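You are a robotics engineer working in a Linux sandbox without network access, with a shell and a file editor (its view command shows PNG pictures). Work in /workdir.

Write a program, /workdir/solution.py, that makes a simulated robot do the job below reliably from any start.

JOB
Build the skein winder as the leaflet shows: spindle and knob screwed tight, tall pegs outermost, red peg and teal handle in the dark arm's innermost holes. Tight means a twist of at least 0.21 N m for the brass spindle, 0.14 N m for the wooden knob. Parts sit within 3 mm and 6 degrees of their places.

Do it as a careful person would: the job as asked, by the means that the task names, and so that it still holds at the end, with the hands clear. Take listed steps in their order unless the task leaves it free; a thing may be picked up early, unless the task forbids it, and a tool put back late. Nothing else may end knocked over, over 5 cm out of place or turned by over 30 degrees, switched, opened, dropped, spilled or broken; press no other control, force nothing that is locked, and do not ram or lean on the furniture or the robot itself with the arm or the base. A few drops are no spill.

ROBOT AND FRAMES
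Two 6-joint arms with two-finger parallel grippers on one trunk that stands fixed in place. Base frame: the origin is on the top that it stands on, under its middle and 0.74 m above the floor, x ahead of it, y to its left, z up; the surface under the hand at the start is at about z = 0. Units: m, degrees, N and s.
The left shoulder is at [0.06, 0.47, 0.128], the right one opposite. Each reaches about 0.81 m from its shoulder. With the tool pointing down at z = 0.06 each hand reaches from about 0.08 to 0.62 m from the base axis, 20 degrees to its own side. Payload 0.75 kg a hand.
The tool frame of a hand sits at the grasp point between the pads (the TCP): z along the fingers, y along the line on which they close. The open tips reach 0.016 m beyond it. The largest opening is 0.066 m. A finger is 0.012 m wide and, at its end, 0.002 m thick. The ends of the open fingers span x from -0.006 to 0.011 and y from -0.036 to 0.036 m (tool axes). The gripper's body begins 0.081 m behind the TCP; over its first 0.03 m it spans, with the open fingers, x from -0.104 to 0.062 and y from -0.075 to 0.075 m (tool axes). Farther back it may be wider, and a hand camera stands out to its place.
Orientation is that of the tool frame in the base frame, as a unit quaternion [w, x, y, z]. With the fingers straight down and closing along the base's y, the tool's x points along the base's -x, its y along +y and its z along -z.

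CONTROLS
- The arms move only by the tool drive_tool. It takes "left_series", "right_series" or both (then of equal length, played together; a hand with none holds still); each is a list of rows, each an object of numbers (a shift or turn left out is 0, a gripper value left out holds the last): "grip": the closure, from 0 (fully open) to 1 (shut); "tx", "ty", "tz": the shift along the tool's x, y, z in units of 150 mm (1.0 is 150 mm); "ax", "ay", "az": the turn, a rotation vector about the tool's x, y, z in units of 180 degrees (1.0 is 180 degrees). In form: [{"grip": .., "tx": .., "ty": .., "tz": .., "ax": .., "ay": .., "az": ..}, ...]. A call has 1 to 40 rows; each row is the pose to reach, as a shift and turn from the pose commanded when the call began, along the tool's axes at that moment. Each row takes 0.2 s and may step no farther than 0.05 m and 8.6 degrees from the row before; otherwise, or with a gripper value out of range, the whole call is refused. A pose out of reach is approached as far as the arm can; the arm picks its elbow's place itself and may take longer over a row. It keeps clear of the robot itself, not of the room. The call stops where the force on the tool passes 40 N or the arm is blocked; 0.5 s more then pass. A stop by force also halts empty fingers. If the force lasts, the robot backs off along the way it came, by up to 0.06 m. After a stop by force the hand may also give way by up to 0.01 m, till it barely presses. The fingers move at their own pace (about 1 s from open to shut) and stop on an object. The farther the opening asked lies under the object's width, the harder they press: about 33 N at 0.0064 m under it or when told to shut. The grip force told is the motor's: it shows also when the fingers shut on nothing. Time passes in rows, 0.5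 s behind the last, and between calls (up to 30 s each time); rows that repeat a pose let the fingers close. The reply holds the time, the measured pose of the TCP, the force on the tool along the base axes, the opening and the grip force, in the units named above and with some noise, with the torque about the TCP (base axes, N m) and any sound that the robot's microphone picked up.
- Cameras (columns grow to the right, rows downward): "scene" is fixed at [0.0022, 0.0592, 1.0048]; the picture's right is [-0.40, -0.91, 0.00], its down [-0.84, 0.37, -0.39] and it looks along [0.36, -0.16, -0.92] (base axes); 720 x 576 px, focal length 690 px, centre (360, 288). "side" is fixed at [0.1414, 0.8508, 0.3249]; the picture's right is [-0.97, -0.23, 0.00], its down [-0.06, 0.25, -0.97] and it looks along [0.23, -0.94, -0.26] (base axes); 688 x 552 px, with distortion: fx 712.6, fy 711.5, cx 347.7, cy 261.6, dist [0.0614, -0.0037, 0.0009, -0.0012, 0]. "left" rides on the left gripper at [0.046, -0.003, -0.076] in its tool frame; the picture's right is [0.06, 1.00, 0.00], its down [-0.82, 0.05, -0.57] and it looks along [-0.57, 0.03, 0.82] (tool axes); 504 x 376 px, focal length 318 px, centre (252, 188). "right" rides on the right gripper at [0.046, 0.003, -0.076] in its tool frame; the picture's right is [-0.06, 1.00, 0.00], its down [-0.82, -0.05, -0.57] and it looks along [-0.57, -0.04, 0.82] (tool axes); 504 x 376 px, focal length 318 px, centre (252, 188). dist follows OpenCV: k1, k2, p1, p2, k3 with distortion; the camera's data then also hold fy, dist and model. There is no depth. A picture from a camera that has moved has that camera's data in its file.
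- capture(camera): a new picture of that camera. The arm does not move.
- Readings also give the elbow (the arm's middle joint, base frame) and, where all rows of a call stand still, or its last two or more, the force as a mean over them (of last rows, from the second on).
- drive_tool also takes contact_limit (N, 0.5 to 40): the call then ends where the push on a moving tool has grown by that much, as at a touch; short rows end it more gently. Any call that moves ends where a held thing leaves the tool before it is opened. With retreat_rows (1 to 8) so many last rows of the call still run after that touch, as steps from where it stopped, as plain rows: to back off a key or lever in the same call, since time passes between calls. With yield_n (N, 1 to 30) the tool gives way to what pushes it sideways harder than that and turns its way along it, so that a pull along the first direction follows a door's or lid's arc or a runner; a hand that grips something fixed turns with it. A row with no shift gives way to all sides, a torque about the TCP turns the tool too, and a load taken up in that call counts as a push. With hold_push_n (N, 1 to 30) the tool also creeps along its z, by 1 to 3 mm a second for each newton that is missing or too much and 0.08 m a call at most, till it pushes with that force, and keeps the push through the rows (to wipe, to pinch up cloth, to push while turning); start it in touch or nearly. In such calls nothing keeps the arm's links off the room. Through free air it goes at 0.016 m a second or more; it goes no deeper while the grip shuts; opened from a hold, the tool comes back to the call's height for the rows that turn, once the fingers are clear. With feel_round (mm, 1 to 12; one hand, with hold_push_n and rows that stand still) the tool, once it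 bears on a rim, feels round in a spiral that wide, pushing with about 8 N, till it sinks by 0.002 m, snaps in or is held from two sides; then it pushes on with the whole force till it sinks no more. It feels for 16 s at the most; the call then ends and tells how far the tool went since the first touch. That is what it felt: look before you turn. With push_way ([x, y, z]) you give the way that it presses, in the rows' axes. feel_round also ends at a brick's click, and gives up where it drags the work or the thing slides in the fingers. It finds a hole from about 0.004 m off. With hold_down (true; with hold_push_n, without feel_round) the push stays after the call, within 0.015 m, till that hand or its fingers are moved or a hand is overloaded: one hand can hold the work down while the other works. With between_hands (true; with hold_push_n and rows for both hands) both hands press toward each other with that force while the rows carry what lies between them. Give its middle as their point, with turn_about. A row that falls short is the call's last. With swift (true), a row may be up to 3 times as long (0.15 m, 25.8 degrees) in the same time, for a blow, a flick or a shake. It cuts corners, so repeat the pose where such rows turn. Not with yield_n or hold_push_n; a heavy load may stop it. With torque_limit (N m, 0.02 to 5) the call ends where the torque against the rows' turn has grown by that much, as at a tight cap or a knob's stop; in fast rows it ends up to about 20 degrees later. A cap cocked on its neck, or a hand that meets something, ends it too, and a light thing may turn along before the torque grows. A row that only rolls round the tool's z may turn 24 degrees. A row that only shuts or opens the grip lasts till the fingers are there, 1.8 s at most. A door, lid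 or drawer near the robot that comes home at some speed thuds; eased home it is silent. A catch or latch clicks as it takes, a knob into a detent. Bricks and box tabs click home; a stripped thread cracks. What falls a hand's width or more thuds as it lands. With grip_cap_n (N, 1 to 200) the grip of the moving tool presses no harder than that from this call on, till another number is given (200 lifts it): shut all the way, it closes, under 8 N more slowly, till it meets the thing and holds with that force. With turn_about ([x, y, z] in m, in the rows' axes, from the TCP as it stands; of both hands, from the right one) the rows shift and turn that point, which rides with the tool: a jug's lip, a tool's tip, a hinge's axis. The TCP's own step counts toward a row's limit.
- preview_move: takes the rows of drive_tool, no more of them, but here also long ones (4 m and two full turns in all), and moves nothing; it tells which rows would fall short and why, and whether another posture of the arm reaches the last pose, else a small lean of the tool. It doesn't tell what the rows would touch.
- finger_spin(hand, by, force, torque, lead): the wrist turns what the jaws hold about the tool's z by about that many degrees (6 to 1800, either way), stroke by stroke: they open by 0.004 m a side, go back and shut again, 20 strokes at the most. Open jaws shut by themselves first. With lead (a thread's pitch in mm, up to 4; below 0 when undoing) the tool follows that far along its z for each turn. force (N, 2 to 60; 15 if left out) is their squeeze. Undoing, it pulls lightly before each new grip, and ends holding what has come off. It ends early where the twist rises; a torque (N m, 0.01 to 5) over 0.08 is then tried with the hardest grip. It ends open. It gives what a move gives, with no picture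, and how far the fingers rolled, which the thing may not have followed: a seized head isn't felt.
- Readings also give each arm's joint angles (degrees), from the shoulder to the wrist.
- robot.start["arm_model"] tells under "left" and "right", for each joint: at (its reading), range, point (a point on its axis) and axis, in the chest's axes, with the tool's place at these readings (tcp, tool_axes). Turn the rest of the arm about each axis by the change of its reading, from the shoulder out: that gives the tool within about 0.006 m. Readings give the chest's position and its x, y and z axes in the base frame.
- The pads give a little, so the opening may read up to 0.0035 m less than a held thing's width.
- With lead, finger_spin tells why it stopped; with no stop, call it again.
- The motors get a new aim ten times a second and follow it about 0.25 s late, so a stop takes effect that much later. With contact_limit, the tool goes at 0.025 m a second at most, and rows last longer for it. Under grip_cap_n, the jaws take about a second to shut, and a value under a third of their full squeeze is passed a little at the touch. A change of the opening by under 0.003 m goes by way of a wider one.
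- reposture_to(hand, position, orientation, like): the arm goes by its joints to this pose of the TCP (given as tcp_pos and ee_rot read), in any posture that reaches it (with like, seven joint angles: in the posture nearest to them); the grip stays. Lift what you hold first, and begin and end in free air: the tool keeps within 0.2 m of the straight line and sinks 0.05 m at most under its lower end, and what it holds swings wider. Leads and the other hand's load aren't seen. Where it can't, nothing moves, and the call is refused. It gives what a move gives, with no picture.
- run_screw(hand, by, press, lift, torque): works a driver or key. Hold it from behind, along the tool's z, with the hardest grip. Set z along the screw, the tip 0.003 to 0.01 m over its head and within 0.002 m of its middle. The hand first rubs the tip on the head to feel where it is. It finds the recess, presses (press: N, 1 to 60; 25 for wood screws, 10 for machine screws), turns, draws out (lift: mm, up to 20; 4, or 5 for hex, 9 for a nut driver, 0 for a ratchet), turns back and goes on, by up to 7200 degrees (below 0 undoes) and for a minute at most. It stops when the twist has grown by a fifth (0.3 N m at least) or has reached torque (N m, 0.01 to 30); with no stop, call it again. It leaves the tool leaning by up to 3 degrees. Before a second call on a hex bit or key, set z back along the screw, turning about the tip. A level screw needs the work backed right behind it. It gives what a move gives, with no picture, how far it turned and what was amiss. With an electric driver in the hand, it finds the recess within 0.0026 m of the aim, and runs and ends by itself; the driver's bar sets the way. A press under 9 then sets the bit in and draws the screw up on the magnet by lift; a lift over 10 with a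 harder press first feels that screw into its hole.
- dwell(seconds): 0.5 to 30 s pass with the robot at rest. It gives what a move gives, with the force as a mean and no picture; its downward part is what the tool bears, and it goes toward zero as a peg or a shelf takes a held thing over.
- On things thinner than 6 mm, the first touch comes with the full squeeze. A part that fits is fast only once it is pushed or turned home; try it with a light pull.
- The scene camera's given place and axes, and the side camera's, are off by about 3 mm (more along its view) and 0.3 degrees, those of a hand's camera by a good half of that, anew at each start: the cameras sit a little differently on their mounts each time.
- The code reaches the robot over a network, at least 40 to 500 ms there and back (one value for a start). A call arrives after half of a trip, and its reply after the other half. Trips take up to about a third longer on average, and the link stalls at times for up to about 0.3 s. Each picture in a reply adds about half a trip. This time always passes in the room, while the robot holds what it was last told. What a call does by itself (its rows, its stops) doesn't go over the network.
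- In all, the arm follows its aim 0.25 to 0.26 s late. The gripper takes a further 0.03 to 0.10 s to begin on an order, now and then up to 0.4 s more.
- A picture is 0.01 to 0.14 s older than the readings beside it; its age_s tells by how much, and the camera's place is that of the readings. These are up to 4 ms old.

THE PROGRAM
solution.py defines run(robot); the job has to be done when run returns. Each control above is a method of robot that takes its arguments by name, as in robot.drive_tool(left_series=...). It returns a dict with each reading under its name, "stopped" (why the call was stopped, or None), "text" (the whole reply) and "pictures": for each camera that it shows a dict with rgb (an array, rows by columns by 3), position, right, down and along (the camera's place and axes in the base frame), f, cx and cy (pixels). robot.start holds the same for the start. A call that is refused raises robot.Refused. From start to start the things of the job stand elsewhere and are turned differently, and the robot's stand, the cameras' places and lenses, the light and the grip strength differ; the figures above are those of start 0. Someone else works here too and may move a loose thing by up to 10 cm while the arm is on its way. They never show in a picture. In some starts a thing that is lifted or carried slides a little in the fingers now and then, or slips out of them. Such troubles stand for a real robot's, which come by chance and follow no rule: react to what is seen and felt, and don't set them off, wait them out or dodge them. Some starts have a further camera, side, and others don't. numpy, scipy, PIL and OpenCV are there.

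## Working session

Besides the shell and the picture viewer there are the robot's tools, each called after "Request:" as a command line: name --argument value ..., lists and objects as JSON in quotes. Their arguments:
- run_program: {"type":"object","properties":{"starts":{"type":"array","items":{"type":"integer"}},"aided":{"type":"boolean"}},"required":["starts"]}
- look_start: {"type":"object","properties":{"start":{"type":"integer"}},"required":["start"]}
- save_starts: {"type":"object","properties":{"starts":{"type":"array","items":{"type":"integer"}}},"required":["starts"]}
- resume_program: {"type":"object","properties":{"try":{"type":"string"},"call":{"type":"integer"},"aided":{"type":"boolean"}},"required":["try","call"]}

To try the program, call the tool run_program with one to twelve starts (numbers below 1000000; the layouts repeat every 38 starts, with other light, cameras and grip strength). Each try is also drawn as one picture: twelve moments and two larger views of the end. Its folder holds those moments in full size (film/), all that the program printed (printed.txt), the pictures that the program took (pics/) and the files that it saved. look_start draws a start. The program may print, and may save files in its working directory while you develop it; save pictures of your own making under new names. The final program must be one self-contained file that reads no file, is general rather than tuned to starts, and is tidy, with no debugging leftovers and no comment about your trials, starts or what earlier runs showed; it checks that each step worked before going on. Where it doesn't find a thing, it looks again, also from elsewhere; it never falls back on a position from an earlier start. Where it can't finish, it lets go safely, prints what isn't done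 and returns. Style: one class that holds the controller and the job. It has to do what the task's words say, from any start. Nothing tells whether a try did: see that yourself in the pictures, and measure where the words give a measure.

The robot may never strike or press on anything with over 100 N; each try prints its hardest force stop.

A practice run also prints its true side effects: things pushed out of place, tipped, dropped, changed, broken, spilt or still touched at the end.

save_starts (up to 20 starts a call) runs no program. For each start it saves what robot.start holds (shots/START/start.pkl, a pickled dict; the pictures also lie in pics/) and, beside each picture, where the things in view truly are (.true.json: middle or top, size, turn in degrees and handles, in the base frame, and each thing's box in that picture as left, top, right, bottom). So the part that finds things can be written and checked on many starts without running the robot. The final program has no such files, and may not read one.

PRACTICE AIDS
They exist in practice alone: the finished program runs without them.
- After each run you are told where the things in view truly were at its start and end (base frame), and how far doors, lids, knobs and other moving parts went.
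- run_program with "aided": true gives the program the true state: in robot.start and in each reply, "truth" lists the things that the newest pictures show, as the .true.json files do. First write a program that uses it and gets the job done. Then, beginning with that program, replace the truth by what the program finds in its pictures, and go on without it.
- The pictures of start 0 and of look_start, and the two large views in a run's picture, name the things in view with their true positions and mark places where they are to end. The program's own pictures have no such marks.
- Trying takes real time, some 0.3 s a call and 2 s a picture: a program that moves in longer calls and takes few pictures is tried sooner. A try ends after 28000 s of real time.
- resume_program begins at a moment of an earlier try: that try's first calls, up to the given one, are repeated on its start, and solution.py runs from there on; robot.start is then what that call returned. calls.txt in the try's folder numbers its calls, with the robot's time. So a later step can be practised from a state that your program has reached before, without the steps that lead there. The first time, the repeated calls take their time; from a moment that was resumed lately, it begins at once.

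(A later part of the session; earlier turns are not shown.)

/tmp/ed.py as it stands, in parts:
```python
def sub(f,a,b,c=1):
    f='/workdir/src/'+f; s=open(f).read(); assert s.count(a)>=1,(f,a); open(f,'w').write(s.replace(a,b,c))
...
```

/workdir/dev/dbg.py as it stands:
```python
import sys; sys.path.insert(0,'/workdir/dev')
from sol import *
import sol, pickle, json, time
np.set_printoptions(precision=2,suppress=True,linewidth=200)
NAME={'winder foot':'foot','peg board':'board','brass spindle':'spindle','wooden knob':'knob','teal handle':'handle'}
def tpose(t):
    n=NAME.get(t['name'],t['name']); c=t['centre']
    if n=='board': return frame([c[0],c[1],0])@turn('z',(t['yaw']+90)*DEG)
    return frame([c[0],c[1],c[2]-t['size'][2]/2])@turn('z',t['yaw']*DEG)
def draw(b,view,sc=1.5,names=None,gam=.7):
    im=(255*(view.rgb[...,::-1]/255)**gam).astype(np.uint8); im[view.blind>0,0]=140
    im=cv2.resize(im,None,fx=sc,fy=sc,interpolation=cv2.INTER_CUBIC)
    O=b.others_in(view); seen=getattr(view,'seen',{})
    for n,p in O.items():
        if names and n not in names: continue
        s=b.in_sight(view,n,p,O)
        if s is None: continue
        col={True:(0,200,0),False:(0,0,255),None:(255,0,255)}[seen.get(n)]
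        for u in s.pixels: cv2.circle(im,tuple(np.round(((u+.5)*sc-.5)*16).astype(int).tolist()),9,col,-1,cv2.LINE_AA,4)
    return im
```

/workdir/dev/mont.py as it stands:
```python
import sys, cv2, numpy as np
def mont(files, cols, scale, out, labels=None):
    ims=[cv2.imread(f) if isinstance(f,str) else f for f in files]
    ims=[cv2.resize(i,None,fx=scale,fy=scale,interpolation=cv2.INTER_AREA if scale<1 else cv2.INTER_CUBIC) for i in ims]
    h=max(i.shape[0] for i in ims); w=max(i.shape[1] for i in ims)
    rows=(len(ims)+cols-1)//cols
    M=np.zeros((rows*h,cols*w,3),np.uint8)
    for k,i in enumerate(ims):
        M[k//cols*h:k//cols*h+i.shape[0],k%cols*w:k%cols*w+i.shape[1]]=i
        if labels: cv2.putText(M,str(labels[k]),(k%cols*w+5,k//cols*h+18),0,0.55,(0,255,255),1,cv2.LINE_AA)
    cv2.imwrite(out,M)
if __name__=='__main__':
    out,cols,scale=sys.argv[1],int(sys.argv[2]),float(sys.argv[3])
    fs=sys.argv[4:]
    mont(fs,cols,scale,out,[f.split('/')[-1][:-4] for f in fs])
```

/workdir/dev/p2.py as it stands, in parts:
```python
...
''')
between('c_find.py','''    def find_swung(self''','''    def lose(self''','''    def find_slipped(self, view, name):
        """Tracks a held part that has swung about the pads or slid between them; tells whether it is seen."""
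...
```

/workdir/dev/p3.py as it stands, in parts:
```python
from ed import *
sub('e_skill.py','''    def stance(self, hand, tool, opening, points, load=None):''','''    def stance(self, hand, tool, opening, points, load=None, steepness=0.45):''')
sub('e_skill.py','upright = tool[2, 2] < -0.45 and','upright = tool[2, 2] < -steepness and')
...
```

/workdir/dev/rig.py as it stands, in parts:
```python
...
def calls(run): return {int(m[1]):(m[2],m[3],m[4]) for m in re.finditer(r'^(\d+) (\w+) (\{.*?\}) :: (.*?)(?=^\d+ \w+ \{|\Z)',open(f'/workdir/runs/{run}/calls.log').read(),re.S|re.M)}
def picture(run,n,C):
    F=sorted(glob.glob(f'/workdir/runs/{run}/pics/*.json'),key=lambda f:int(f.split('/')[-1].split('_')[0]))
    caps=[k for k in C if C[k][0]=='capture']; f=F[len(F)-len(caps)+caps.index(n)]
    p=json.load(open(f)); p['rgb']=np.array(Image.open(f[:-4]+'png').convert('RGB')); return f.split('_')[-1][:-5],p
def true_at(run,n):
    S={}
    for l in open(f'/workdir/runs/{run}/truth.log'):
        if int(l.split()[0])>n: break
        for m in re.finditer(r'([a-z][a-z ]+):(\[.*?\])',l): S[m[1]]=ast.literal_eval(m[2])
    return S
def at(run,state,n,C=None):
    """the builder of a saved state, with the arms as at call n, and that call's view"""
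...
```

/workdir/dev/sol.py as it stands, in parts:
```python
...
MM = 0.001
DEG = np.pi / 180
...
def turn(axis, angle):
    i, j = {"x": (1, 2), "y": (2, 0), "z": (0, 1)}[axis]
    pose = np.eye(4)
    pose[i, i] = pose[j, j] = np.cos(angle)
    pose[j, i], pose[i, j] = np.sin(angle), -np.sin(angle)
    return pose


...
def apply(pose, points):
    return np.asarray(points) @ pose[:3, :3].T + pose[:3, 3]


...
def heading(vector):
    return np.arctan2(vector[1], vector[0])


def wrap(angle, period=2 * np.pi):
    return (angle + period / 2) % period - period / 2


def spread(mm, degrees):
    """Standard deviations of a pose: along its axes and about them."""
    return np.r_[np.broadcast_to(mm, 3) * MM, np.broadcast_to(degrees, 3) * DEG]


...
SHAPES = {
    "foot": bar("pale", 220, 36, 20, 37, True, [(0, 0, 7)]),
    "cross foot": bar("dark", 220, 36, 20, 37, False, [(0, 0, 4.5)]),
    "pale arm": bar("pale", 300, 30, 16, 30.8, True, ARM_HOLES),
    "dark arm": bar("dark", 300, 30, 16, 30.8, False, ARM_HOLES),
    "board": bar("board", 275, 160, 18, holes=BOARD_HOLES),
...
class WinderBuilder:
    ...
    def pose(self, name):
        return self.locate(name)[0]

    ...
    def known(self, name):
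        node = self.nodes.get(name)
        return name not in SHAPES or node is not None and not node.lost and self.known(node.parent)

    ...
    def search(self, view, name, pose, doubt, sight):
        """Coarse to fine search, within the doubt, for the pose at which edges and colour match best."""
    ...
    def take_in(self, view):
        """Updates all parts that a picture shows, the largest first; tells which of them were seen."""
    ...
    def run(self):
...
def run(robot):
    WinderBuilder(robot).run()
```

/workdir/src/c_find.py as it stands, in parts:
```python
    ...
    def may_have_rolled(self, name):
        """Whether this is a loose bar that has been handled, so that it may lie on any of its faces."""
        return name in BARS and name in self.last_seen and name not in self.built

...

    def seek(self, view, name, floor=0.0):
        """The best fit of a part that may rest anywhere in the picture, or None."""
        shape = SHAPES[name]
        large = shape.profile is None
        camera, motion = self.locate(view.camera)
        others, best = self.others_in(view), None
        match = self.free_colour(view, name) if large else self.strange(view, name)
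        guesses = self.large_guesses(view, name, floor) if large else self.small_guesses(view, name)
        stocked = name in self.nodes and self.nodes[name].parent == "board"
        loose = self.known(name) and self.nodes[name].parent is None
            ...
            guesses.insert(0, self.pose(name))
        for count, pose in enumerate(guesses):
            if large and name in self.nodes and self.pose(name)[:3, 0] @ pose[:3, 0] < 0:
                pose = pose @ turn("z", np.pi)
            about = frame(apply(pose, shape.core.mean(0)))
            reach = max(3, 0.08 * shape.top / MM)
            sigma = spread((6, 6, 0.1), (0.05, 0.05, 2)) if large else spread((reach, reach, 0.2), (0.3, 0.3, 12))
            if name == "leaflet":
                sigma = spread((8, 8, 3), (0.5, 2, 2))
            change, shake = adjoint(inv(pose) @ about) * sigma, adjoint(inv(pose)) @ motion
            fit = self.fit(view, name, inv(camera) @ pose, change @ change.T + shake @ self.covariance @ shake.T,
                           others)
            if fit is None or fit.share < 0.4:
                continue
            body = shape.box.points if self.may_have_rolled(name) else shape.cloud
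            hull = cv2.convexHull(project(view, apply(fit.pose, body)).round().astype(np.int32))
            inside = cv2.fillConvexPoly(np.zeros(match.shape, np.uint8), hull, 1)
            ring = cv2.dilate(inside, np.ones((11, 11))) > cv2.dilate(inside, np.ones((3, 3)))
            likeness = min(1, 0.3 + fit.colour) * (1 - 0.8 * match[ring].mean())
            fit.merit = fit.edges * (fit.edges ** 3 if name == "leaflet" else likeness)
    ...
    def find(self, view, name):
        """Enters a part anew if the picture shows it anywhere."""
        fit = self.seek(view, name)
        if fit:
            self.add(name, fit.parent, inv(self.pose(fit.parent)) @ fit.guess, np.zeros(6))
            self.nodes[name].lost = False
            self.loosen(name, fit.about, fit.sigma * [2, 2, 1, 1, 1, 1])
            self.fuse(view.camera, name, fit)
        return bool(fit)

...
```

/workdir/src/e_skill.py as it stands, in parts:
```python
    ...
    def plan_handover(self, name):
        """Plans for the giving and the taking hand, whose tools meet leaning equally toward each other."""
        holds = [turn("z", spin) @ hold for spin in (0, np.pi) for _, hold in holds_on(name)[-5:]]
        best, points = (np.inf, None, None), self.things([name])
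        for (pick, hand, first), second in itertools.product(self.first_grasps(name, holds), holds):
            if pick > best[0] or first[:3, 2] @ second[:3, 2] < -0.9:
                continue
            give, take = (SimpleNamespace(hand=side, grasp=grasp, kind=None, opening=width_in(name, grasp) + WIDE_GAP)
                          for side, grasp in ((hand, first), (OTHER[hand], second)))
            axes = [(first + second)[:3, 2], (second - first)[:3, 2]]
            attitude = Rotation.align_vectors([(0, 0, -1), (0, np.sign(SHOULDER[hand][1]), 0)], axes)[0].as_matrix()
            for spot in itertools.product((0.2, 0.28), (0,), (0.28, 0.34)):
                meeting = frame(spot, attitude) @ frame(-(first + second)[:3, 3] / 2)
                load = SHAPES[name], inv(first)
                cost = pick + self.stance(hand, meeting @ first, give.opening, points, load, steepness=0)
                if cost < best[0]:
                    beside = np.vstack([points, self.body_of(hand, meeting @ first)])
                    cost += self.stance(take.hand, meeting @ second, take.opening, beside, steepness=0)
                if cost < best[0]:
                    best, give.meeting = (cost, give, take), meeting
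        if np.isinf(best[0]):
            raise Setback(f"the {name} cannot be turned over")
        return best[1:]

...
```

```bash
cd /workdir; cat dev/harness.py; cat dev/t31.py; cat dev/wrap.py; cat dev/mk.py
```

```text
from dbg import *
import os, traceback
class Proxy:
    def __init__(s,r,n=0): s._r=r; s.start=r.start; s.Refused=r.Refused; s.n=n; s.truth={}; s.f=open('calls.log','w'); s.last=None
    def __getattr__(s,k):
        def f(**kw):
            s.n+=1; r=getattr(s._r,k)(**kw); s.last=r
            if r.get('t',0)>2800: raise TimeoutError('cap')
            T=r.get('truth') or []
            if T:
                cur={}
                for t in T: cur.setdefault(t['name'],[]).append((*np.round(np.array(t['centre'])*1000).astype(int).tolist(),t.get('yaw'),t.get('tilt')))
                ch={n:v for n,v in cur.items() if s.truth.get(n)!=v}; s.truth.update(cur)
                if ch:
                    with open('truth.log','a') as f: print(s.n,' '.join(f'{n}:{v}' for n,v in ch.items()),file=f)
            m=[l for l in r.get('text','').split('\n') if l.startswith('heard') or 'leant' in l]
            if m:
                with open('log.txt','a') as f: print(s.n,'MSG',*m,file=f)
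            a={x:(len(v) if x.endswith('series') else v) for x,v in kw.items()}
            s.f.write(f"{s.n} {k} {a} :: {r.get('text','')[:1500] if k!='capture' else ''}\n"); s.f.flush()
            return r
        return f
class Dev(WinderBuilder):
    def log(s,*a):
        with open('log.txt','a') as f: print(s.robot.n,*a,file=f)
    def noted(s,view,name,fit):
        if not hasattr(view,'fits'): view.fits={}
        if fit is not None and name in s.nodes and not s.nodes[name].lost: fit.sur=s.surprise(view.camera,name,fit)
        view.fits[name]=fit
    def look(s,camera):
        before={n:s.pose(n) for n in s.parts()}; t0=s.pose(camera if camera=='scene' else camera+' tool')
        v=super().look(camera); d=(s.pose(camera if camera=='scene' else camera+' tool')-t0)[:3,3]/MM
        s.log('LOOK',camera,d.round(1),' '.join(f"{n[:2]+n[-1]}{'' if v.seen.get(n) else '!' if v.seen.get(n) is False else '?'}:{f.score:.2f}/{getattr(f,'sur',0):.0f}/c{f.colour*10:.0f}" for n,f in getattr(v,'fits',{}).items() if f))
        cv2.imwrite(f'o_{s.robot.n:04d}_{camera}.jpg',draw(s,v,1 if camera=='scene' else 1.5))
        return v
    def settle(s,hand,goal,point=(0,0,0),within=.5*MM,height=1.5*MM,tries=10):
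        n=s.robot.n; r=super().settle(hand,goal,point,within,height,tries); t=s.tool(hand)
        if within<2*MM: s.log(' settle',hand[0],s.robot.n-n,r,((apply(t,point)-apply(goal,point))/MM).round(1),(twist_of(inv(goal)@t)[3:]/DEG).round(1))
        return r
    def drive(s,hand,aims,**k):
        r=super().drive(hand,aims,**k)
        if not r: s.log('STOP',s.halted)
        return r
    def save(s,tag):
        d={k:v for k,v in s.__dict__.items() if k!='robot' and not callable(v)}; d['reply']={k:v for k,v in s.reply.items() if k!='pictures'}
        pickle.dump((s.robot.n,d),open(f'state_{tag}.pkl','wb'))
    @classmethod
    def load(c,robot,f):
        n,d=pickle.load(open(f,'rb')); s=c.__new__(c); s.__dict__.update(d); s.robot=Proxy(robot,n); return s
    def state(s,hand,tag=''):
        r=s.reply; n=s.arms[hand].holds
        s.log(tag,'F',r[hand+'_ft_force'],'T',r[hand+'_ft_torque'],'w',r[hand+'_gripper_width'],r[hand+'_finger_force'],'lag',((s.arms[hand].aim-s.arms[hand].reading)[:3,3]/MM).round(1),r['stopped'] or '')
    def off(s,name,parent,place,tag=''):
        t=twist_of(s.offset_of(name,parent,place)); s.log(tag,name,'off',(t[:3]/MM).round(1),(t[3:]/DEG).round(1)); return t
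    def text(s,tag=''):
        s.log(tag,' | '.join(l for l in s.reply['text'].split('\n') if not l.startswith(('left_','right_','chest','t:'))))
    def call(s,hand,fn,/,**k):
        s.digest(hand,getattr(s.robot,fn)(**k)); s.text(fn); s.state(hand)
    def step_note(s,tag,hand,step):
        r=s.reply; txt=''
        if step is not None:
            t=twist_of(inv(s.pose(step.on)@step.place@step.spin)@s.pose(step.part)); txt='%.1f %.1f z%.1f r%.0f %.0f %.0f'%(*t[:3]/MM,*t[3:]/DEG)
            if tag=='regripped': txt='z%.1f'%(t[2]/MM)
            txt+=' P%.0f'%s.arms[hand].push
        s.log('.',tag,txt)
    def plan_note(s,name,p,direct):
        g=p.grasp
        s.log('PART',name,p.hand[0],'held' if g is None else '%.0f z%.0f g%.0f'%(np.arccos(np.clip(-g[2,2],-1,1))/DEG*np.sign(-g[2,0]),g[2,3]/MM,(p.opening-2*SHAPES[name].side)/MM),'c%.1f'%p.cost,'' if direct else 'REST')
    def truth(s,*names):
        T={}
        for c in ('scene',):
            for i,t in enumerate(s.robot.capture(camera=c)['truth']): T[t['name'],i]=t
        s.log('TRUE',[(k[-5:],t['centre'],t['yaw'],t['tilt']) for (k,i),t in T.items() if NAME.get(k,k) in names])
    watch=False
    def calm_note(s,n=3):
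        last=None; worst=0
        for k in range(n+1):
            r=s.robot.dwell(seconds=0.5); T=[(t['yaw'],t['tilt']) for t in r.get('truth',[]) if t['name'] in ('tall peg','red peg','teal handle')]
            if last==T: break
            last=T; worst=max([worst]+[t[1] for t in T])
        else: k=99
        s.log('. CALM',k,worst); return k
    def install(s,step):
        super().install(step)
        if step.part in PEGS and s.watch:
            s.calm_note(1)
        s.log('DONE',step.part,'t=%.0f'%s.reply['t']); s.save(step.part.replace(' ','_'))
def guarded(body):
    def run(robot):
        b=Dev(Proxy(robot))
        try: body(b)
        except Exception as e:
            b.log('EXC',repr(e),' < '.join(f'{f.name}:{f.lineno}' for f in traceback.extract_tb(e.__traceback__)[::-1][:4])); b.save('exc')
    return run
def offline(path):
    n,d=pickle.load(open(path,'rb')); s=Dev.__new__(Dev); s.__dict__.update(d); s.robot=SimpleNamespace(n=n); return s
from rig import *
# slipped peg
run='042_start100'; C=calls(run); ims=[]
for n in (965,996,1011):
    b,v=at(run,'knob',n,C); name='tall peg 1'
    hold=[h for c,h in holds_on(name) if abs(h[2,3]-0.061)<0.0015 and abs(np.arccos(-h[2,2])/DEG-12)<1 and h[2,0]<0][0]
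    b.add(name,'right tool',turn('y',-3*DEG)@inv(hold),spread(0.3,0.3)); b.arms['right'].holds=name
    t=time.time(); s0=b.track(v,name); ok=b.find_slipped(v,name); v.seen={name:ok}
    print(n,s0,ok,round(v.fits[name].score,2),(twist_of(b.nodes[name].local@hold)*[1e3,1e3,1e3,57,57,57]).round(1),round(time.time()-t,1))
# faces
def faces(run,state,name,ns):
    C=calls(run)
    for n in ns:
        b,v=at(run,state,n,C); T=true_at(run,n)[{'foot':'winder foot'}.get(name,name)][0]
        b.add(name,None,shift(T[0]*MM+.003,T[1]*MM-.002)@turn('z',T[3]*DEG+.01),spread(3,1)); b.last_seen[name]=0
        b.nodes[name].lost='scene' in v.camera
        L=[]; b.noted=lambda view,nm,fit: L.append((round(fit.merit,2),round(fit.edges,2),round((b.pose(view.camera)@fit.pose)[2,2])))
        t=time.time(); ok=b.find(v,name); p=b.pose(name)
        best={}
        for m,e,z in L: best[z]=max(best.get(z,(0,0)),(m,e))
        print(run[4:],n,v.camera[:5],'true tilt',T[4],ok,'up %.0f'%p[2,2],((b.middle_of(name)[:2]/MM-T[:2])).round(0),{k:(float(a),float(c)) for k,(a,c) in best.items()},round(time.time()-t,1))
faces('042_start83','pale_arm','dark arm',(556,559,562,594,596,600))
faces('042_start83','pale_arm','dark arm',(537,540))
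import os
for run in ('042_start76','042_start95','042_start103'):
    L=open(f'../runs/{run}/log.txt').read()
    for state,name in (('foot','cross foot'),('first_washer','pale arm'),('pale_arm','dark arm')):
        m=re.search(r'PART %s . \S+ z.*\n(?:.*\n)*?(\d+) LOOK'%name,L); faces(run,state,name,(int(m[1]),))
import sys; sys.path.insert(0,'/workdir/dev')
from harness import *
@guarded
def run(b):
    b.watch=True
    b.run()
import glob
s=''.join(open(f).read() for f in sorted(glob.glob('/workdir/src/*.py')))
open('/workdir/dev/sol.py','w').write(s)
```

```bash
cd /workdir; cat dev/rig.py; ls runs/043_start120 | tr '\n' ' ' | cut -c1-1500; echo; cd dev; python3 mont.py /tmp/m.png 4 0.6 $(ls ../runs/043_start120/o_00{86,89,91}*.jpg ../runs/043_start124/o_008[1-9]*.jpg ../runs/043_start128/o_008[3-9]*.jpg ../runs/043_start130/o_009[4-8]*.jpg 2>/dev/null | head -16)
```

```text
from harness import *
import re,ast,glob
from PIL import Image
def calls(run): return {int(m[1]):(m[2],m[3],m[4]) for m in re.finditer(r'^(\d+) (\w+) (\{.*?\}) :: (.*?)(?=^\d+ \w+ \{|\Z)',open(f'/workdir/runs/{run}/calls.log').read(),re.S|re.M)}
def picture(run,n,C):
    F=sorted(glob.glob(f'/workdir/runs/{run}/pics/*.json'),key=lambda f:int(f.split('/')[-1].split('_')[0]))
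    caps=[k for k in C if C[k][0]=='capture']; f=F[len(F)-len(caps)+caps.index(n)]
    p=json.load(open(f)); p['rgb']=np.array(Image.open(f[:-4]+'png').convert('RGB')); return f.split('_')[-1][:-5],p
def true_at(run,n):
    S={}
    for l in open(f'/workdir/runs/{run}/truth.log'):
        if int(l.split()[0])>n: break
        for m in re.finditer(r'([a-z][a-z ]+):(\[.*?\])',l): S[m[1]]=ast.literal_eval(m[2])
    return S
def at(run,state,n,C=None):
    """the builder of a saved state, with the arms as at call n, and that call's view"""
    b=offline(f'/workdir/runs/{run}/state_{state}.pkl'); C=C or calls(run); b.log=lambda *a:None
    k=max(k for k in C if k<n and C[k][0]!='capture')
    for m in re.finditer(r'^((?:left|right)_[a-z_ ]+): (.*)$',C[k][2],re.M): b.reply[m[1]]=ast.literal_eval(m[2])
    for h in HANDS: b.read(h); b.drift(h,1)
    cam,p=picture(run,n,C)
    return b,b.view_of(cam,p)
calls.log calls.txt film film.png log.txt o_0004_scene.jpg o_0007_left.jpg o_0010_left.jpg o_0012_left.jpg o_0014_left.jpg o_0016_left.jpg o_0020_right.jpg o_0022_right.jpg o_0025_right.jpg o_0028_right.jpg o_0031_right.jpg o_0036_left.jpg o_0039_left.jpg o_0048_left.jpg o_0053_right.jpg o_0056_right.jpg o_0070_right.jpg o_0075_right.jpg o_0086_scene.jpg o_0089_left.jpg o_0091_left.jpg o_0093_left.jpg o_0095_left.jpg o_0097_left.jpg o_0099_left.jpg o_0101_left.jpg o_0103_left.jpg o_0105_left.jpg o_0107_left.jpg o_0109_left.jpg o_0111_left.jpg o_0113_left.jpg o_0115_left.jpg o_0117_left.jpg o_0119_left.jpg o_0121_left.jpg o_0124_left.jpg o_0126_left.jpg o_0128_left.jpg o_0133_right.jpg o_0137_left.jpg o_0139_left.jpg o_0143_right.jpg o_0145_right.jpg o_0147_right.jpg o_0149_right.jpg o_0151_right.jpg o_0153_right.jpg o_0157_left.jpg o_0159_left.jpg pics printed.txt solution.py state_exc.pkl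 truth.log 
```

View /tmp/m.png

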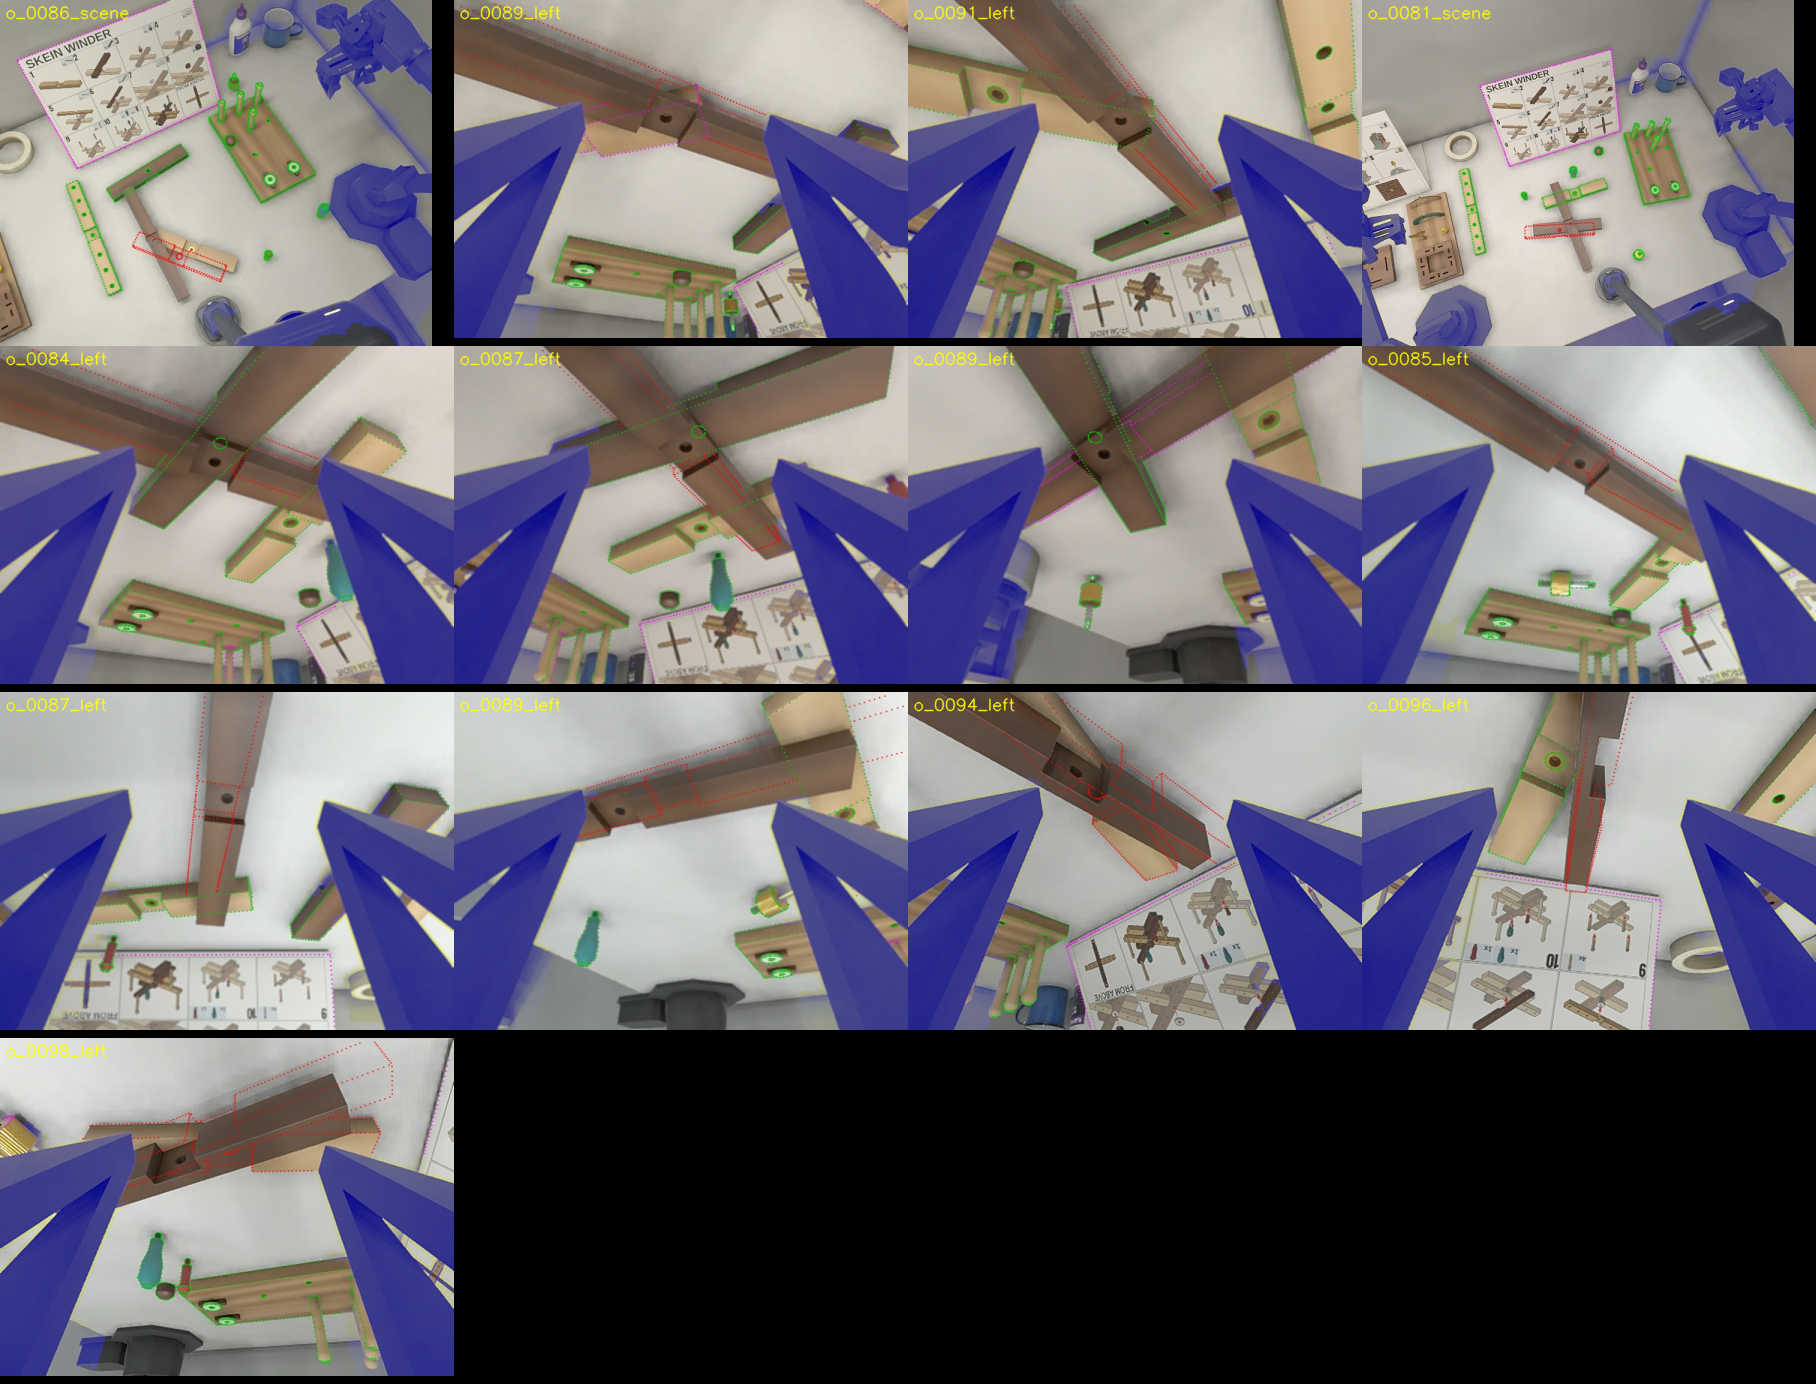

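```bash
cd /workdir/dev; cp -r ../src src_bak7; cat ed.py; python3 - <<'E'
from ed import *
sub('e_skill.py','''            if pick > best[0] or first[:3, 2] @ second[:3, 2] < -0.9:''','''            if pick > best[0] or first[:3, 2] @ second[:3, 2] < -0.9 or abs(first[0, 3] - second[0, 3]) < 0.03:''')
sub('c_find.py','''    def seek(self, view, name, floor=0.0):
        """The best fit of a part that may rest anywhere in the picture, or None."""''','''    def seek(self, view, name, floor=0.0, propped=False):
        """The best fit of a part that may rest anywhere in the picture, or None; a propped bar need not lie level."""''')
sub('c_find.py','''                sigma = spread((8, 8, 3), (0.5, 2, 2))
''','''                sigma = spread((8, 8, 3), (0.5, 2, 2))
            if propped:
                about, sigma = about @ turn("z", heading(pose[:3, 0])), spread((7, 6, 7), (2, 4, 2))
''')
sub('c_find.py','''        fit = self.seek(view, name)
        if fit:
''','''        fit = self.seek(view, name)
        for floor in (0.01, 0.022) if self.may_have_rolled(name) else ():
            merit = fit.merit if fit else 0
            if merit < 0.7 and (propped := self.seek(view, name, floor, True)) and propped.merit > merit + 0.08:
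                fit = propped
        if fit:
''')
E
python3 mk.py; cat > t33.py <<'E'
from rig import *
import sys
def test(run,state,name,ns):
    C=calls(run); b0=None
    for n in ns:
        if C[n][0]!='capture': continue
        b,v=at(run,state,n,C); T=true_at(run,max(C))[{'foot':'winder foot'}.get(name,name)][0]
        b.mirages[name]=[]
        if b0 is not None and b0.known(name): b.nodes[name].local=b0.nodes[name].local; b.nodes[name].lost=False
        else: b.nodes[name].lost=True
        v.seen=b.take_in(v); s=v.seen.get(name)
        L=[]; b.noted=lambda view,nm,fit: L.append((round(fit.merit,2),fit.count))
        t=time.time(); ok=b.find(v,name); p=b.pose(name); b0=b
        print(run[4:],n,v.camera[:5],'tilt',T[4],s,ok,'tilt %.0f'%(np.arccos(p[2,2])/DEG),((apply(p,[0,0,SHAPES[name].top/2])/MM-T[:3])).round(0),'yaw %.0f'%(wrap(heading(p[:3,0])-T[3]*DEG,np.pi)/DEG),max(L,default=None),len(L),round(time.time()-t,1))
test('043_start120','exc','dark arm',(86,89,91,93,95,97))
test('043_start124','exc','dark arm',(81,84,87,89,99,101))
test('043_start128','laid','dark arm',(83,85,87,89,94,96))
test('043_start130','laid','cross foot',(82,94,96,98,105,107))
E
python3 t33.py
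```

```text
def sub(f,a,b,c=1):
    f='/workdir/src/'+f; s=open(f).read(); assert s.count(a)>=1,(f,a); open(f,'w').write(s.replace(a,b,c))
def between(f,a,b,new):
    f='/workdir/src/'+f; s=open(f).read(); i=s.index(a); j=s.index(b,i) if b else len(s); open(f,'w').write(s[:i]+new+s[j:])
start120 86 scene tilt 180 None True tilt 180 [  4.  -1. -20.] yaw -0 (np.float64(0.87), 137) 16 0.4
start120 89 left  tilt 180 False True tilt 179 [ 2. -3. -3.] yaw -0 (np.float64(0.83), 271) 40 1.6
start120 91 left  tilt 180 True True tilt 179 [ 4. -3. -3.] yaw -0 (np.float64(0.74), 324) 20 0.7
start120 93 left  tilt 180 True True tilt 179 [ 3. -2. -3.] yaw -0 (np.float64(0.83), 206) 19 0.6
start120 95 left  tilt 180 True True tilt 179 [ 0. -1. -3.] yaw -0 (np.float64(0.86), 197) 17 0.6
start120 97 left  tilt 180 True True tilt 179 [ 2. -3. -3.] yaw -0 (np.float64(0.8), 262) 20 0.8
start124 81 scene tilt 180 None True tilt 180 [  5.   1. -20.] yaw 0 (np.float64(0.76), 97) 16 0.5
start124 84 left  tilt 180 False True tilt 179 [ 0. -0. -2.] yaw 1 (np.float64(0.78), 266) 40 1.6
start124 87 left  tilt 180 True True tilt 179 [ 1.  1. -2.] yaw 1 (np.float64(0.73), 267) 57 2.3
start124 89 left  tilt 180 True True tilt 179 [-2.  1. -2.] yaw 1 (np.float64(0.81), 222) 15 0.8
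start124 99 left  tilt 180 True True tilt 179 [-3.  0. -2.] yaw 1 (np.float64(0.64), 272) 60 2.3
start124 101 left  tilt 180 True True tilt 179 [ 1.  1. -2.] yaw 1 (np.float64(0.7), 268) 14 0.7
start128 85 left  tilt 176 None True tilt 176 [ 2. -6. -2.] yaw -0 (np.float64(0.82), 295) 32 1.3
start128 87 left  tilt 176 True True tilt 176 [ 3. -5. -2.] yaw 0 (np.float64(0.72), 223) 20 0.7
start128 89 left  tilt 176 True True tilt 176 [-1. -5. -2.] yaw -0 (np.float64(0.77), 221) 20 0.7
start128 94 left  tilt 176 True True tilt 176 [ 1. -6. -2.] yaw 0 (np.float64(0.81), 294) 20 0.8
start128 96 left  tilt 176 True True tilt 176 [ 3. -5. -2.] yaw 1 (np.float64(0.75), 234) 20 0.7
start130 94 left  tilt 90 None False tilt 0 [-82. -27. -28.] yaw 0 (np.float64(0.34), 124) 46 1.7
start130 96 left  tilt 90 None True tilt 87 [-4.  1. -0.] yaw 0 (np.float64(0.66), 185) 48 1.6
start130 98 left  tilt 90 True True tilt 89 [-5. -0.  0.] yaw 0 (np.float64(0.91), 236) 37 1.5
start130 105 left  tilt 90 True True tilt 89 [-5. -0.  0.] yaw 0 (np.float64(0.86), 250) 20 0.7
start130 107 left  tilt 90 True True tilt 91 [-3. -0.  3.] yaw 0 (np.float64(0.78), 210) 40 1.2
```

```bash
cd /workdir/dev; python3 - <<'E'
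from ed import *
sub('c_find.py','''    def seek(self, view, name, floor=0.0, propped=False):
        """The best fit of a part that may rest anywhere in the picture, or None; a propped bar need not lie level."""''','''    def seek(self, view, name, floor=0.0):
        """The best fit of a part that may rest anywhere in the picture, or None."""''')
sub('c_find.py','''            if propped:
                about,''','''            if self.may_have_rolled(name) and np.sort(apply(pose, shape.box.points)[:, 2])[3] > 0.002:
                about,''')
sub('c_find.py','self.seek(view, name, floor, True)','self.seek(view, name, floor)')
sub('c_find.py','''"""Enters a part anew if the picture shows it anywhere."""''','''"""Enters a part anew if the picture shows it anywhere; a bar may also have fallen on something."""''')
E
python3 mk.py; python3 t33.py | cut -c1-80; python3 t31.py | cut -c1-110; cat > t34.py <<'E'
from rig import *
import sys
C=calls(sys.argv[1])
for n in range(int(sys.argv[2]),int(sys.argv[3])+1):
    k,a,t=C[n]; h='left' if 'left' in a else 'right'
    g=lambda key: (re.search(r'^%s_%s: (.*)$'%(h,key),t,re.M) or [0,''])[1]
    print(n,k[:5],a[:50],g('tcp_pos'),g('gripper_width'),g('finger_force'),g('ft_force'),' '.join(l for l in t.split('\n') if not l.startswith(('left_','right_','chest','t:')))[:150])
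E
python3 t34.py 043_start127 108 116; python3 t34.py 043_start131 102 111
```

```text
start120 86 scene tilt 180 None True tilt 180 [  4.  -1. -20.] yaw -0 (np.float6
start120 89 left  tilt 180 False True tilt 179 [25. -3. -3.] yaw -1 (np.float64(
start120 91 left  tilt 180 True True tilt 179 [16. -2. -2.] yaw -1 (np.float64(0
start120 93 left  tilt 180 True True tilt 179 [ 2. -1. -1.] yaw -0 (np.float64(0
start120 95 left  tilt 180 True True tilt 180 [ 1. -1. -2.] yaw -0 (np.float64(0
start120 97 left  tilt 180 True True tilt 179 [ 2. -3. -2.] yaw -0 (np.float64(0
start124 81 scene tilt 180 None True tilt 180 [  5.   1. -20.] yaw 0 (np.float64
start124 84 left  tilt 180 False True tilt 179 [ 0. -0. -2.] yaw 1 (np.float64(0
start124 87 left  tilt 180 True True tilt 179 [-0.  1. -1.] yaw 1 (np.float64(0.
start124 89 left  tilt 180 True True tilt 179 [-2.  1. -1.] yaw 0 (np.float64(0.
start124 99 left  tilt 180 True True tilt 179 [-1.  2.  0.] yaw 1 (np.float64(0.
start124 101 left  tilt 180 True True tilt 179 [-0.  2. -1.] yaw 1 (np.float64(0
start128 85 left  tilt 176 None True tilt 176 [ 2. -6. -2.] yaw -0 (np.float64(0
start128 87 left  tilt 176 True True tilt 176 [ 1. -5. -0.] yaw 0 (np.float64(0.
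start128 89 left  tilt 176 True True tilt 176 [ 2. -4.  1.] yaw -0 (np.float64(0
start128 94 left  tilt 176 True True tilt 175 [ 1. -5. -1.] yaw 0 (np.float64(0.
start128 96 left  tilt 176 True True tilt 176 [ 1. -5.  0.] yaw 0 (np.float64(0.
start130 94 left  tilt 90 None False tilt 0 [-82. -27. -28.] yaw 0 (np.float64(0
start130 96 left  tilt 90 None True tilt 87 [-4.  1. -0.] yaw 0 (np.float64(0.66
start130 98 left  tilt 90 True True tilt 89 [-5. -0.  0.] yaw 0 (np.float64(0.91
start130 105 left  tilt 90 True True tilt 90 [-5. -1. -0.] yaw 0 (np.float64(0.8
start130 107 left  tilt 90 True True tilt 91 [-7. -1.  2.] yaw 0 (np.float64(0.7
965 False True 0.63 [  1.5  -0.1   0.2  -0.8 -13.3   0.1] 0.7
996 True True 0.45 [-3.3 -0.2  4.8 -0.3 -9.4  0.1] 0.6
1011 True True 0.8 [  2.3   0.2  -1.   -0.2 -13.8   0. ] 0.6
start83 556 scene true tilt 180 True up -1 [1. 2.] {1: (0.6, 0.6), 0: (0.28, 0.39), -1: (0.76, 0.76)} 0.5
start83 559 left  true tilt 180 True up -1 [1. 2.] {1: (0.58, 0.58), 0: (0.23, 0.36), -1: (0.95, 0.95)} 0.8
start83 562 left  true tilt 180 True up -1 [1. 2.] {1: (0.61, 0.61), 0: (0.25, 0.39), -1: (0.95, 0.95)} 0.8
start83 594 left  true tilt 180 True up -1 [1. 3.] {1: (0.56, 0.56), 0: (0.22, 0.34), -1: (0.94, 0.94)} 0.8
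start83 596 left  true tilt 180 True up -1 [2. 2.] {1: (0.57, 0.57), 0: (0.29, 0.46), -1: (0.92, 0.92)} 0.8
start83 600 scene true tilt 180 True up -1 [1. 3.] {1: (0.5, 0.5), 0: (0.34, 0.37), -1: (0.74, 0.74)} 0.5
start83 537 left  true tilt 0 True up 1 [2. 3.] {1: (0.92, 0.92), 0: (0.25, 0.38), -1: (0.75, 0.75)} 0.8
start83 540 left  true tilt 0 True up 1 [2. 3.] {1: (0.89, 0.89), 0: (0.24, 0.37), -1: (0.7, 0.7)} 0.8
start76 125 right true tilt 0 True up 1 [-2.  2.] {1: (0.94, 0.94), 0: (0.3, 0.48), -1: (0.64, 0.64)} 0.8
start76 412 left  true tilt 0 True up 1 [-3.  2.] {1: (0.88, 0.88), 0: (0.23, 0.32), -1: (0.8, 0.8)} 0.8
start76 497 left  true tilt 0 True up 1 [-2.  2.] {1: (0.88, 0.88), 0: (0.3, 0.47), -1: (0.73, 0.73)} 0.8
start95 162 left  true tilt 0 True up 1 [-6.  4.] {1: (0.95, 0.95), 0: (0.29, 0.47), -1: (0.65, 0.65)} 0.8
start95 449 left  true tilt 0 True up 1 [-6.  5.] {1: (0.88, 0.88), 0: (0.24, 0.32), -1: (0.75, 0.82)} 0.8
start95 513 left  true tilt 0 True up 1 [-7.  5.] {1: (0.9, 0.9), 0: (0.23, 0.36), -1: (0.74, 0.74)} 0.8
start103 123 left  true tilt 0 True up 1 [1. 0.] {1: (0.82, 0.82), 0: (0.19, 0.27), -1: (0.61, 0.61)} 0.8
start103 377 left  true tilt 0 True up 1 [ 1. -1.] {1: (0.89, 0.89), 0: (0.26, 0.38), -1: (0.78, 0.78)} 0.8
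start103 455 left  true tilt 0 True up 1 [ 1. -0.] {1: (0.89, 0.89), 0: (0.3, 0.49), -1: (0.72, 0.72)} 0.8
108 drive {'left_series': 4} [0.2998, 0.0658, 0.032] 0.0515 0.0 [-0.3, -1.8, 2.7] left joints allow a turn about the tool's z of: [90.0, -250.0] 
109 drive {'left_series': 2} [0.3072, 0.0682, 0.0226] 0.0515 0.1 [-0.2, -0.8, 3.3] left joints allow a turn about the tool's z of: [90.0, -250.0] 
110 drive {'left_series': 1} [0.3072, 0.0685, 0.0219] 0.0515 0.1 [-0.8, -0.9, 2.3] left joints allow a turn about the tool's z of: [90.0, -250.0] 
111 drive {'left_series': 1} [0.3068, 0.0691, 0.0206] 0.0515 0.1 [1.2, -2.8, 1.8] left joints allow a turn about the tool's z of: [90.0, -250.0] 
112 drive {'left_series': 1} [0.3067, 0.0692, 0.0205] 0.0515 0.0 [2.2, -1.0, 1.2] left joints allow a turn about the tool's z of: [90.0, -250.0] 
113 drive {'left_series': 1} [0.3058, 0.0685, 0.0201] 0.0515 0.1 [0.6, -0.8, 1.3] left joints allow a turn about the tool's z of: [90.0, -250.0] 
114 drive {'left_series': 2} [0.3056, 0.0684, 0.02] 0.0357 31.8 [-1.1, 3.1, 2.2] left joints allow a turn about the tool's z of: [90.0, -250.0] 
115 drive {'left_series': 7} [0.3052, 0.0689, 0.0551] 0.0001 21.8 [-0.8, 2.0, 0.3] left joints allow a turn about the tool's z of: [90.0, -250.0] stopped in row 7 (left hand): the held thing left the tool; the commanded pose is now t
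116 drive {'left_series': 2} [0.3053, 0.0689, 0.0551] 0.0202 0.1 [-1.6, 2.2, -0.4] left joints allow a turn about the tool's z of: [90.0, -250.0] 
102 drive {'left_series': 2} [0.1387, 0.0674, 0.0177] 0.036 0.2 [0.0, -2.1, 2.8] left joints allow a turn about the tool's z of: [240.0, -100.0] 
103 drive {'left_series': 1} [0.1388, 0.0676, 0.017] 0.036 0.0 [0.7, -0.7, 3.6] left joints allow a turn about the tool's z of: [240.0, -100.0] 
104 drive {'left_series': 1} [0.1388, 0.0664, 0.016] 0.036 0.1 [0.4, -3.2, 2.1] left joints allow a turn about the tool's z of: [240.0, -100.0] 
105 drive {'left_series': 1} [0.1388, 0.0663, 0.016] 0.036 0.0 [0.4, -4.7, 6.6] left joints allow a turn about the tool's z of: [240.0, -100.0] 
106 drive {'left_series': 1} [0.1388, 0.0669, 0.016] 0.036 0.2 [0.2, 0.9, 0.7] left joints allow a turn about the tool's z of: [240.0, -100.0] 
107 drive {'left_series': 2} [0.139, 0.0676, 0.016] 0.0192 32.8 [1.8, -3.2, 7.9] left joints allow a turn about the tool's z of: [240.0, -100.0] 
108 drive {'left_series': 7} [0.138, 0.0695, 0.0483] 0.0191 32.9 [-0.2, 0.0, -5.7] left joints allow a turn about the tool's z of: [240.0, -100.0] 
109 captu {'camera': 'left'}      
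110 drive {'left_series': 13} [0.1821, 0.0757, 0.1803] 0.0 25.7 [1.7, -3.3, 1.8] left joints allow a turn about the tool's z of: [200.0, -140.0] stopped in row 8 (left hand): the held thing left the tool; the commanded pose is now 
111 drive {'left_series': 2} [0.1815, 0.0774, 0.1775] 0.0198 0.1 [1.6, -2.3, 0.2] left joints allow a turn about the tool's z of: [200.0, -140.0] 
```

```bash
cd /workdir; head -c 1500 runs/043_start127/calls.txt; echo ...; sed -n 112,118p runs/043_start127/calls.txt | cut -c1-400; ls runs/043_start127/pics | head -8; cat runs/043_start127/pics/$(ls runs/043_start127/pics | grep json | tail -1); ls runs/043_start127/film; du -sh runs; df -h . | tail -1
```

```text
1 6.5 s drive_tool
2 7.6 s drive_tool
3 11.0 s drive_tool
4 11.3 s capture
5 19.9 s drive_tool
6 20.9 s drive_tool
7 21.2 s capture
8 27.5 s drive_tool
9 28.5 s drive_tool
10 28.8 s capture
11 33.2 s drive_tool
12 33.4 s capture
13 38.2 s drive_tool
14 39.2 s drive_tool
15 39.5 s capture
16 44.3 s drive_tool
17 45.3 s drive_tool
18 45.6 s capture
19 51.1 s drive_tool
20 52.0 s drive_tool
21 55.6 s drive_tool
22 56.6 s drive_tool
23 56.9 s capture
24 62.6 s drive_tool
25 62.9 s capture
26 70.5 s drive_tool
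27 70.7 s capture
28 78.7 s drive_tool
29 79.7 s drive_tool
30 80.7 s drive_tool
31 81.0 s capture
32 87.7 s drive_tool
33 88.8 s drive_tool
34 89.0 s capture
35 93.2 s drive_tool
36 103.1 s drive_tool
37 104.9 s drive_tool
38 105.9 s drive_tool
39 106.2 s capture
40 107.8 s drive_tool
41 109.6 s drive_tool
42 110.6 s drive_tool
43 110.9 s capture
44 112.6 s drive_tool
45 113.8 s drive_tool
46 114.8 s drive_tool
47 115.8 s drive_tool
48 116.8 s drive_tool
49 117.8 s drive_tool
50 118.9 s drive_tool
51 120.5 s drive_tool
52 122.7 s drive_tool
53 123.0 s capture
54 129.5 s drive_tool
55 130.5 s drive_tool
56 138.7 s drive_tool
57 141.2 s drive_tool
58 141.5 s capture
59 143.2 s drive_tool
60 145.4 s drive_tool
61 145.6 s capture
62 147.3 s drive_tool
63 148.5 s drive_tool
64 149.5 s drive_tool
65 150.5 s drive_tool
66 151.5 s drive_tool
67 152.5 s drive_tool
68 154.1 s drive_tool
69 155.7 s drive_tool
70 157.7 s drive_tool
71 163.8 s drive_tool
72 164.7 s drive_tool
73 165.1 s...
112 241.8 s drive_tool
113 242.8 s drive_tool
114 244.5 s drive_tool
115 247.0 s drive_tool
116 248.4 s drive_tool
117 250.8 s drive_tool
118 256.6 s drive_tool
000_left.json
000_left.png
000_right.json
000_right.png
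000_scene.json
000_scene.png
000_side.json
000_side.png
{"position": [-0.0821, 0.1218, 1.0362], "right": [-0.5474, -0.8369, 0.0], "down": [-0.792, 0.518, -0.3231], "along": [0.2704, -0.1769, -0.9464], "f": 578.6, "cx": 360.0, "cy": 288.0, "age_s": 0.055}00_0s.png
01_28s.png
02_51s.png
03_70s.png
04_103s.png
05_130s.png
06_165s.png
07_197s.png
08_244s.png
09_275s.png
10_342s.png
11_387s.png
2.4G	runs
/dev/vda        252G  4.1G   78G   5% /
```

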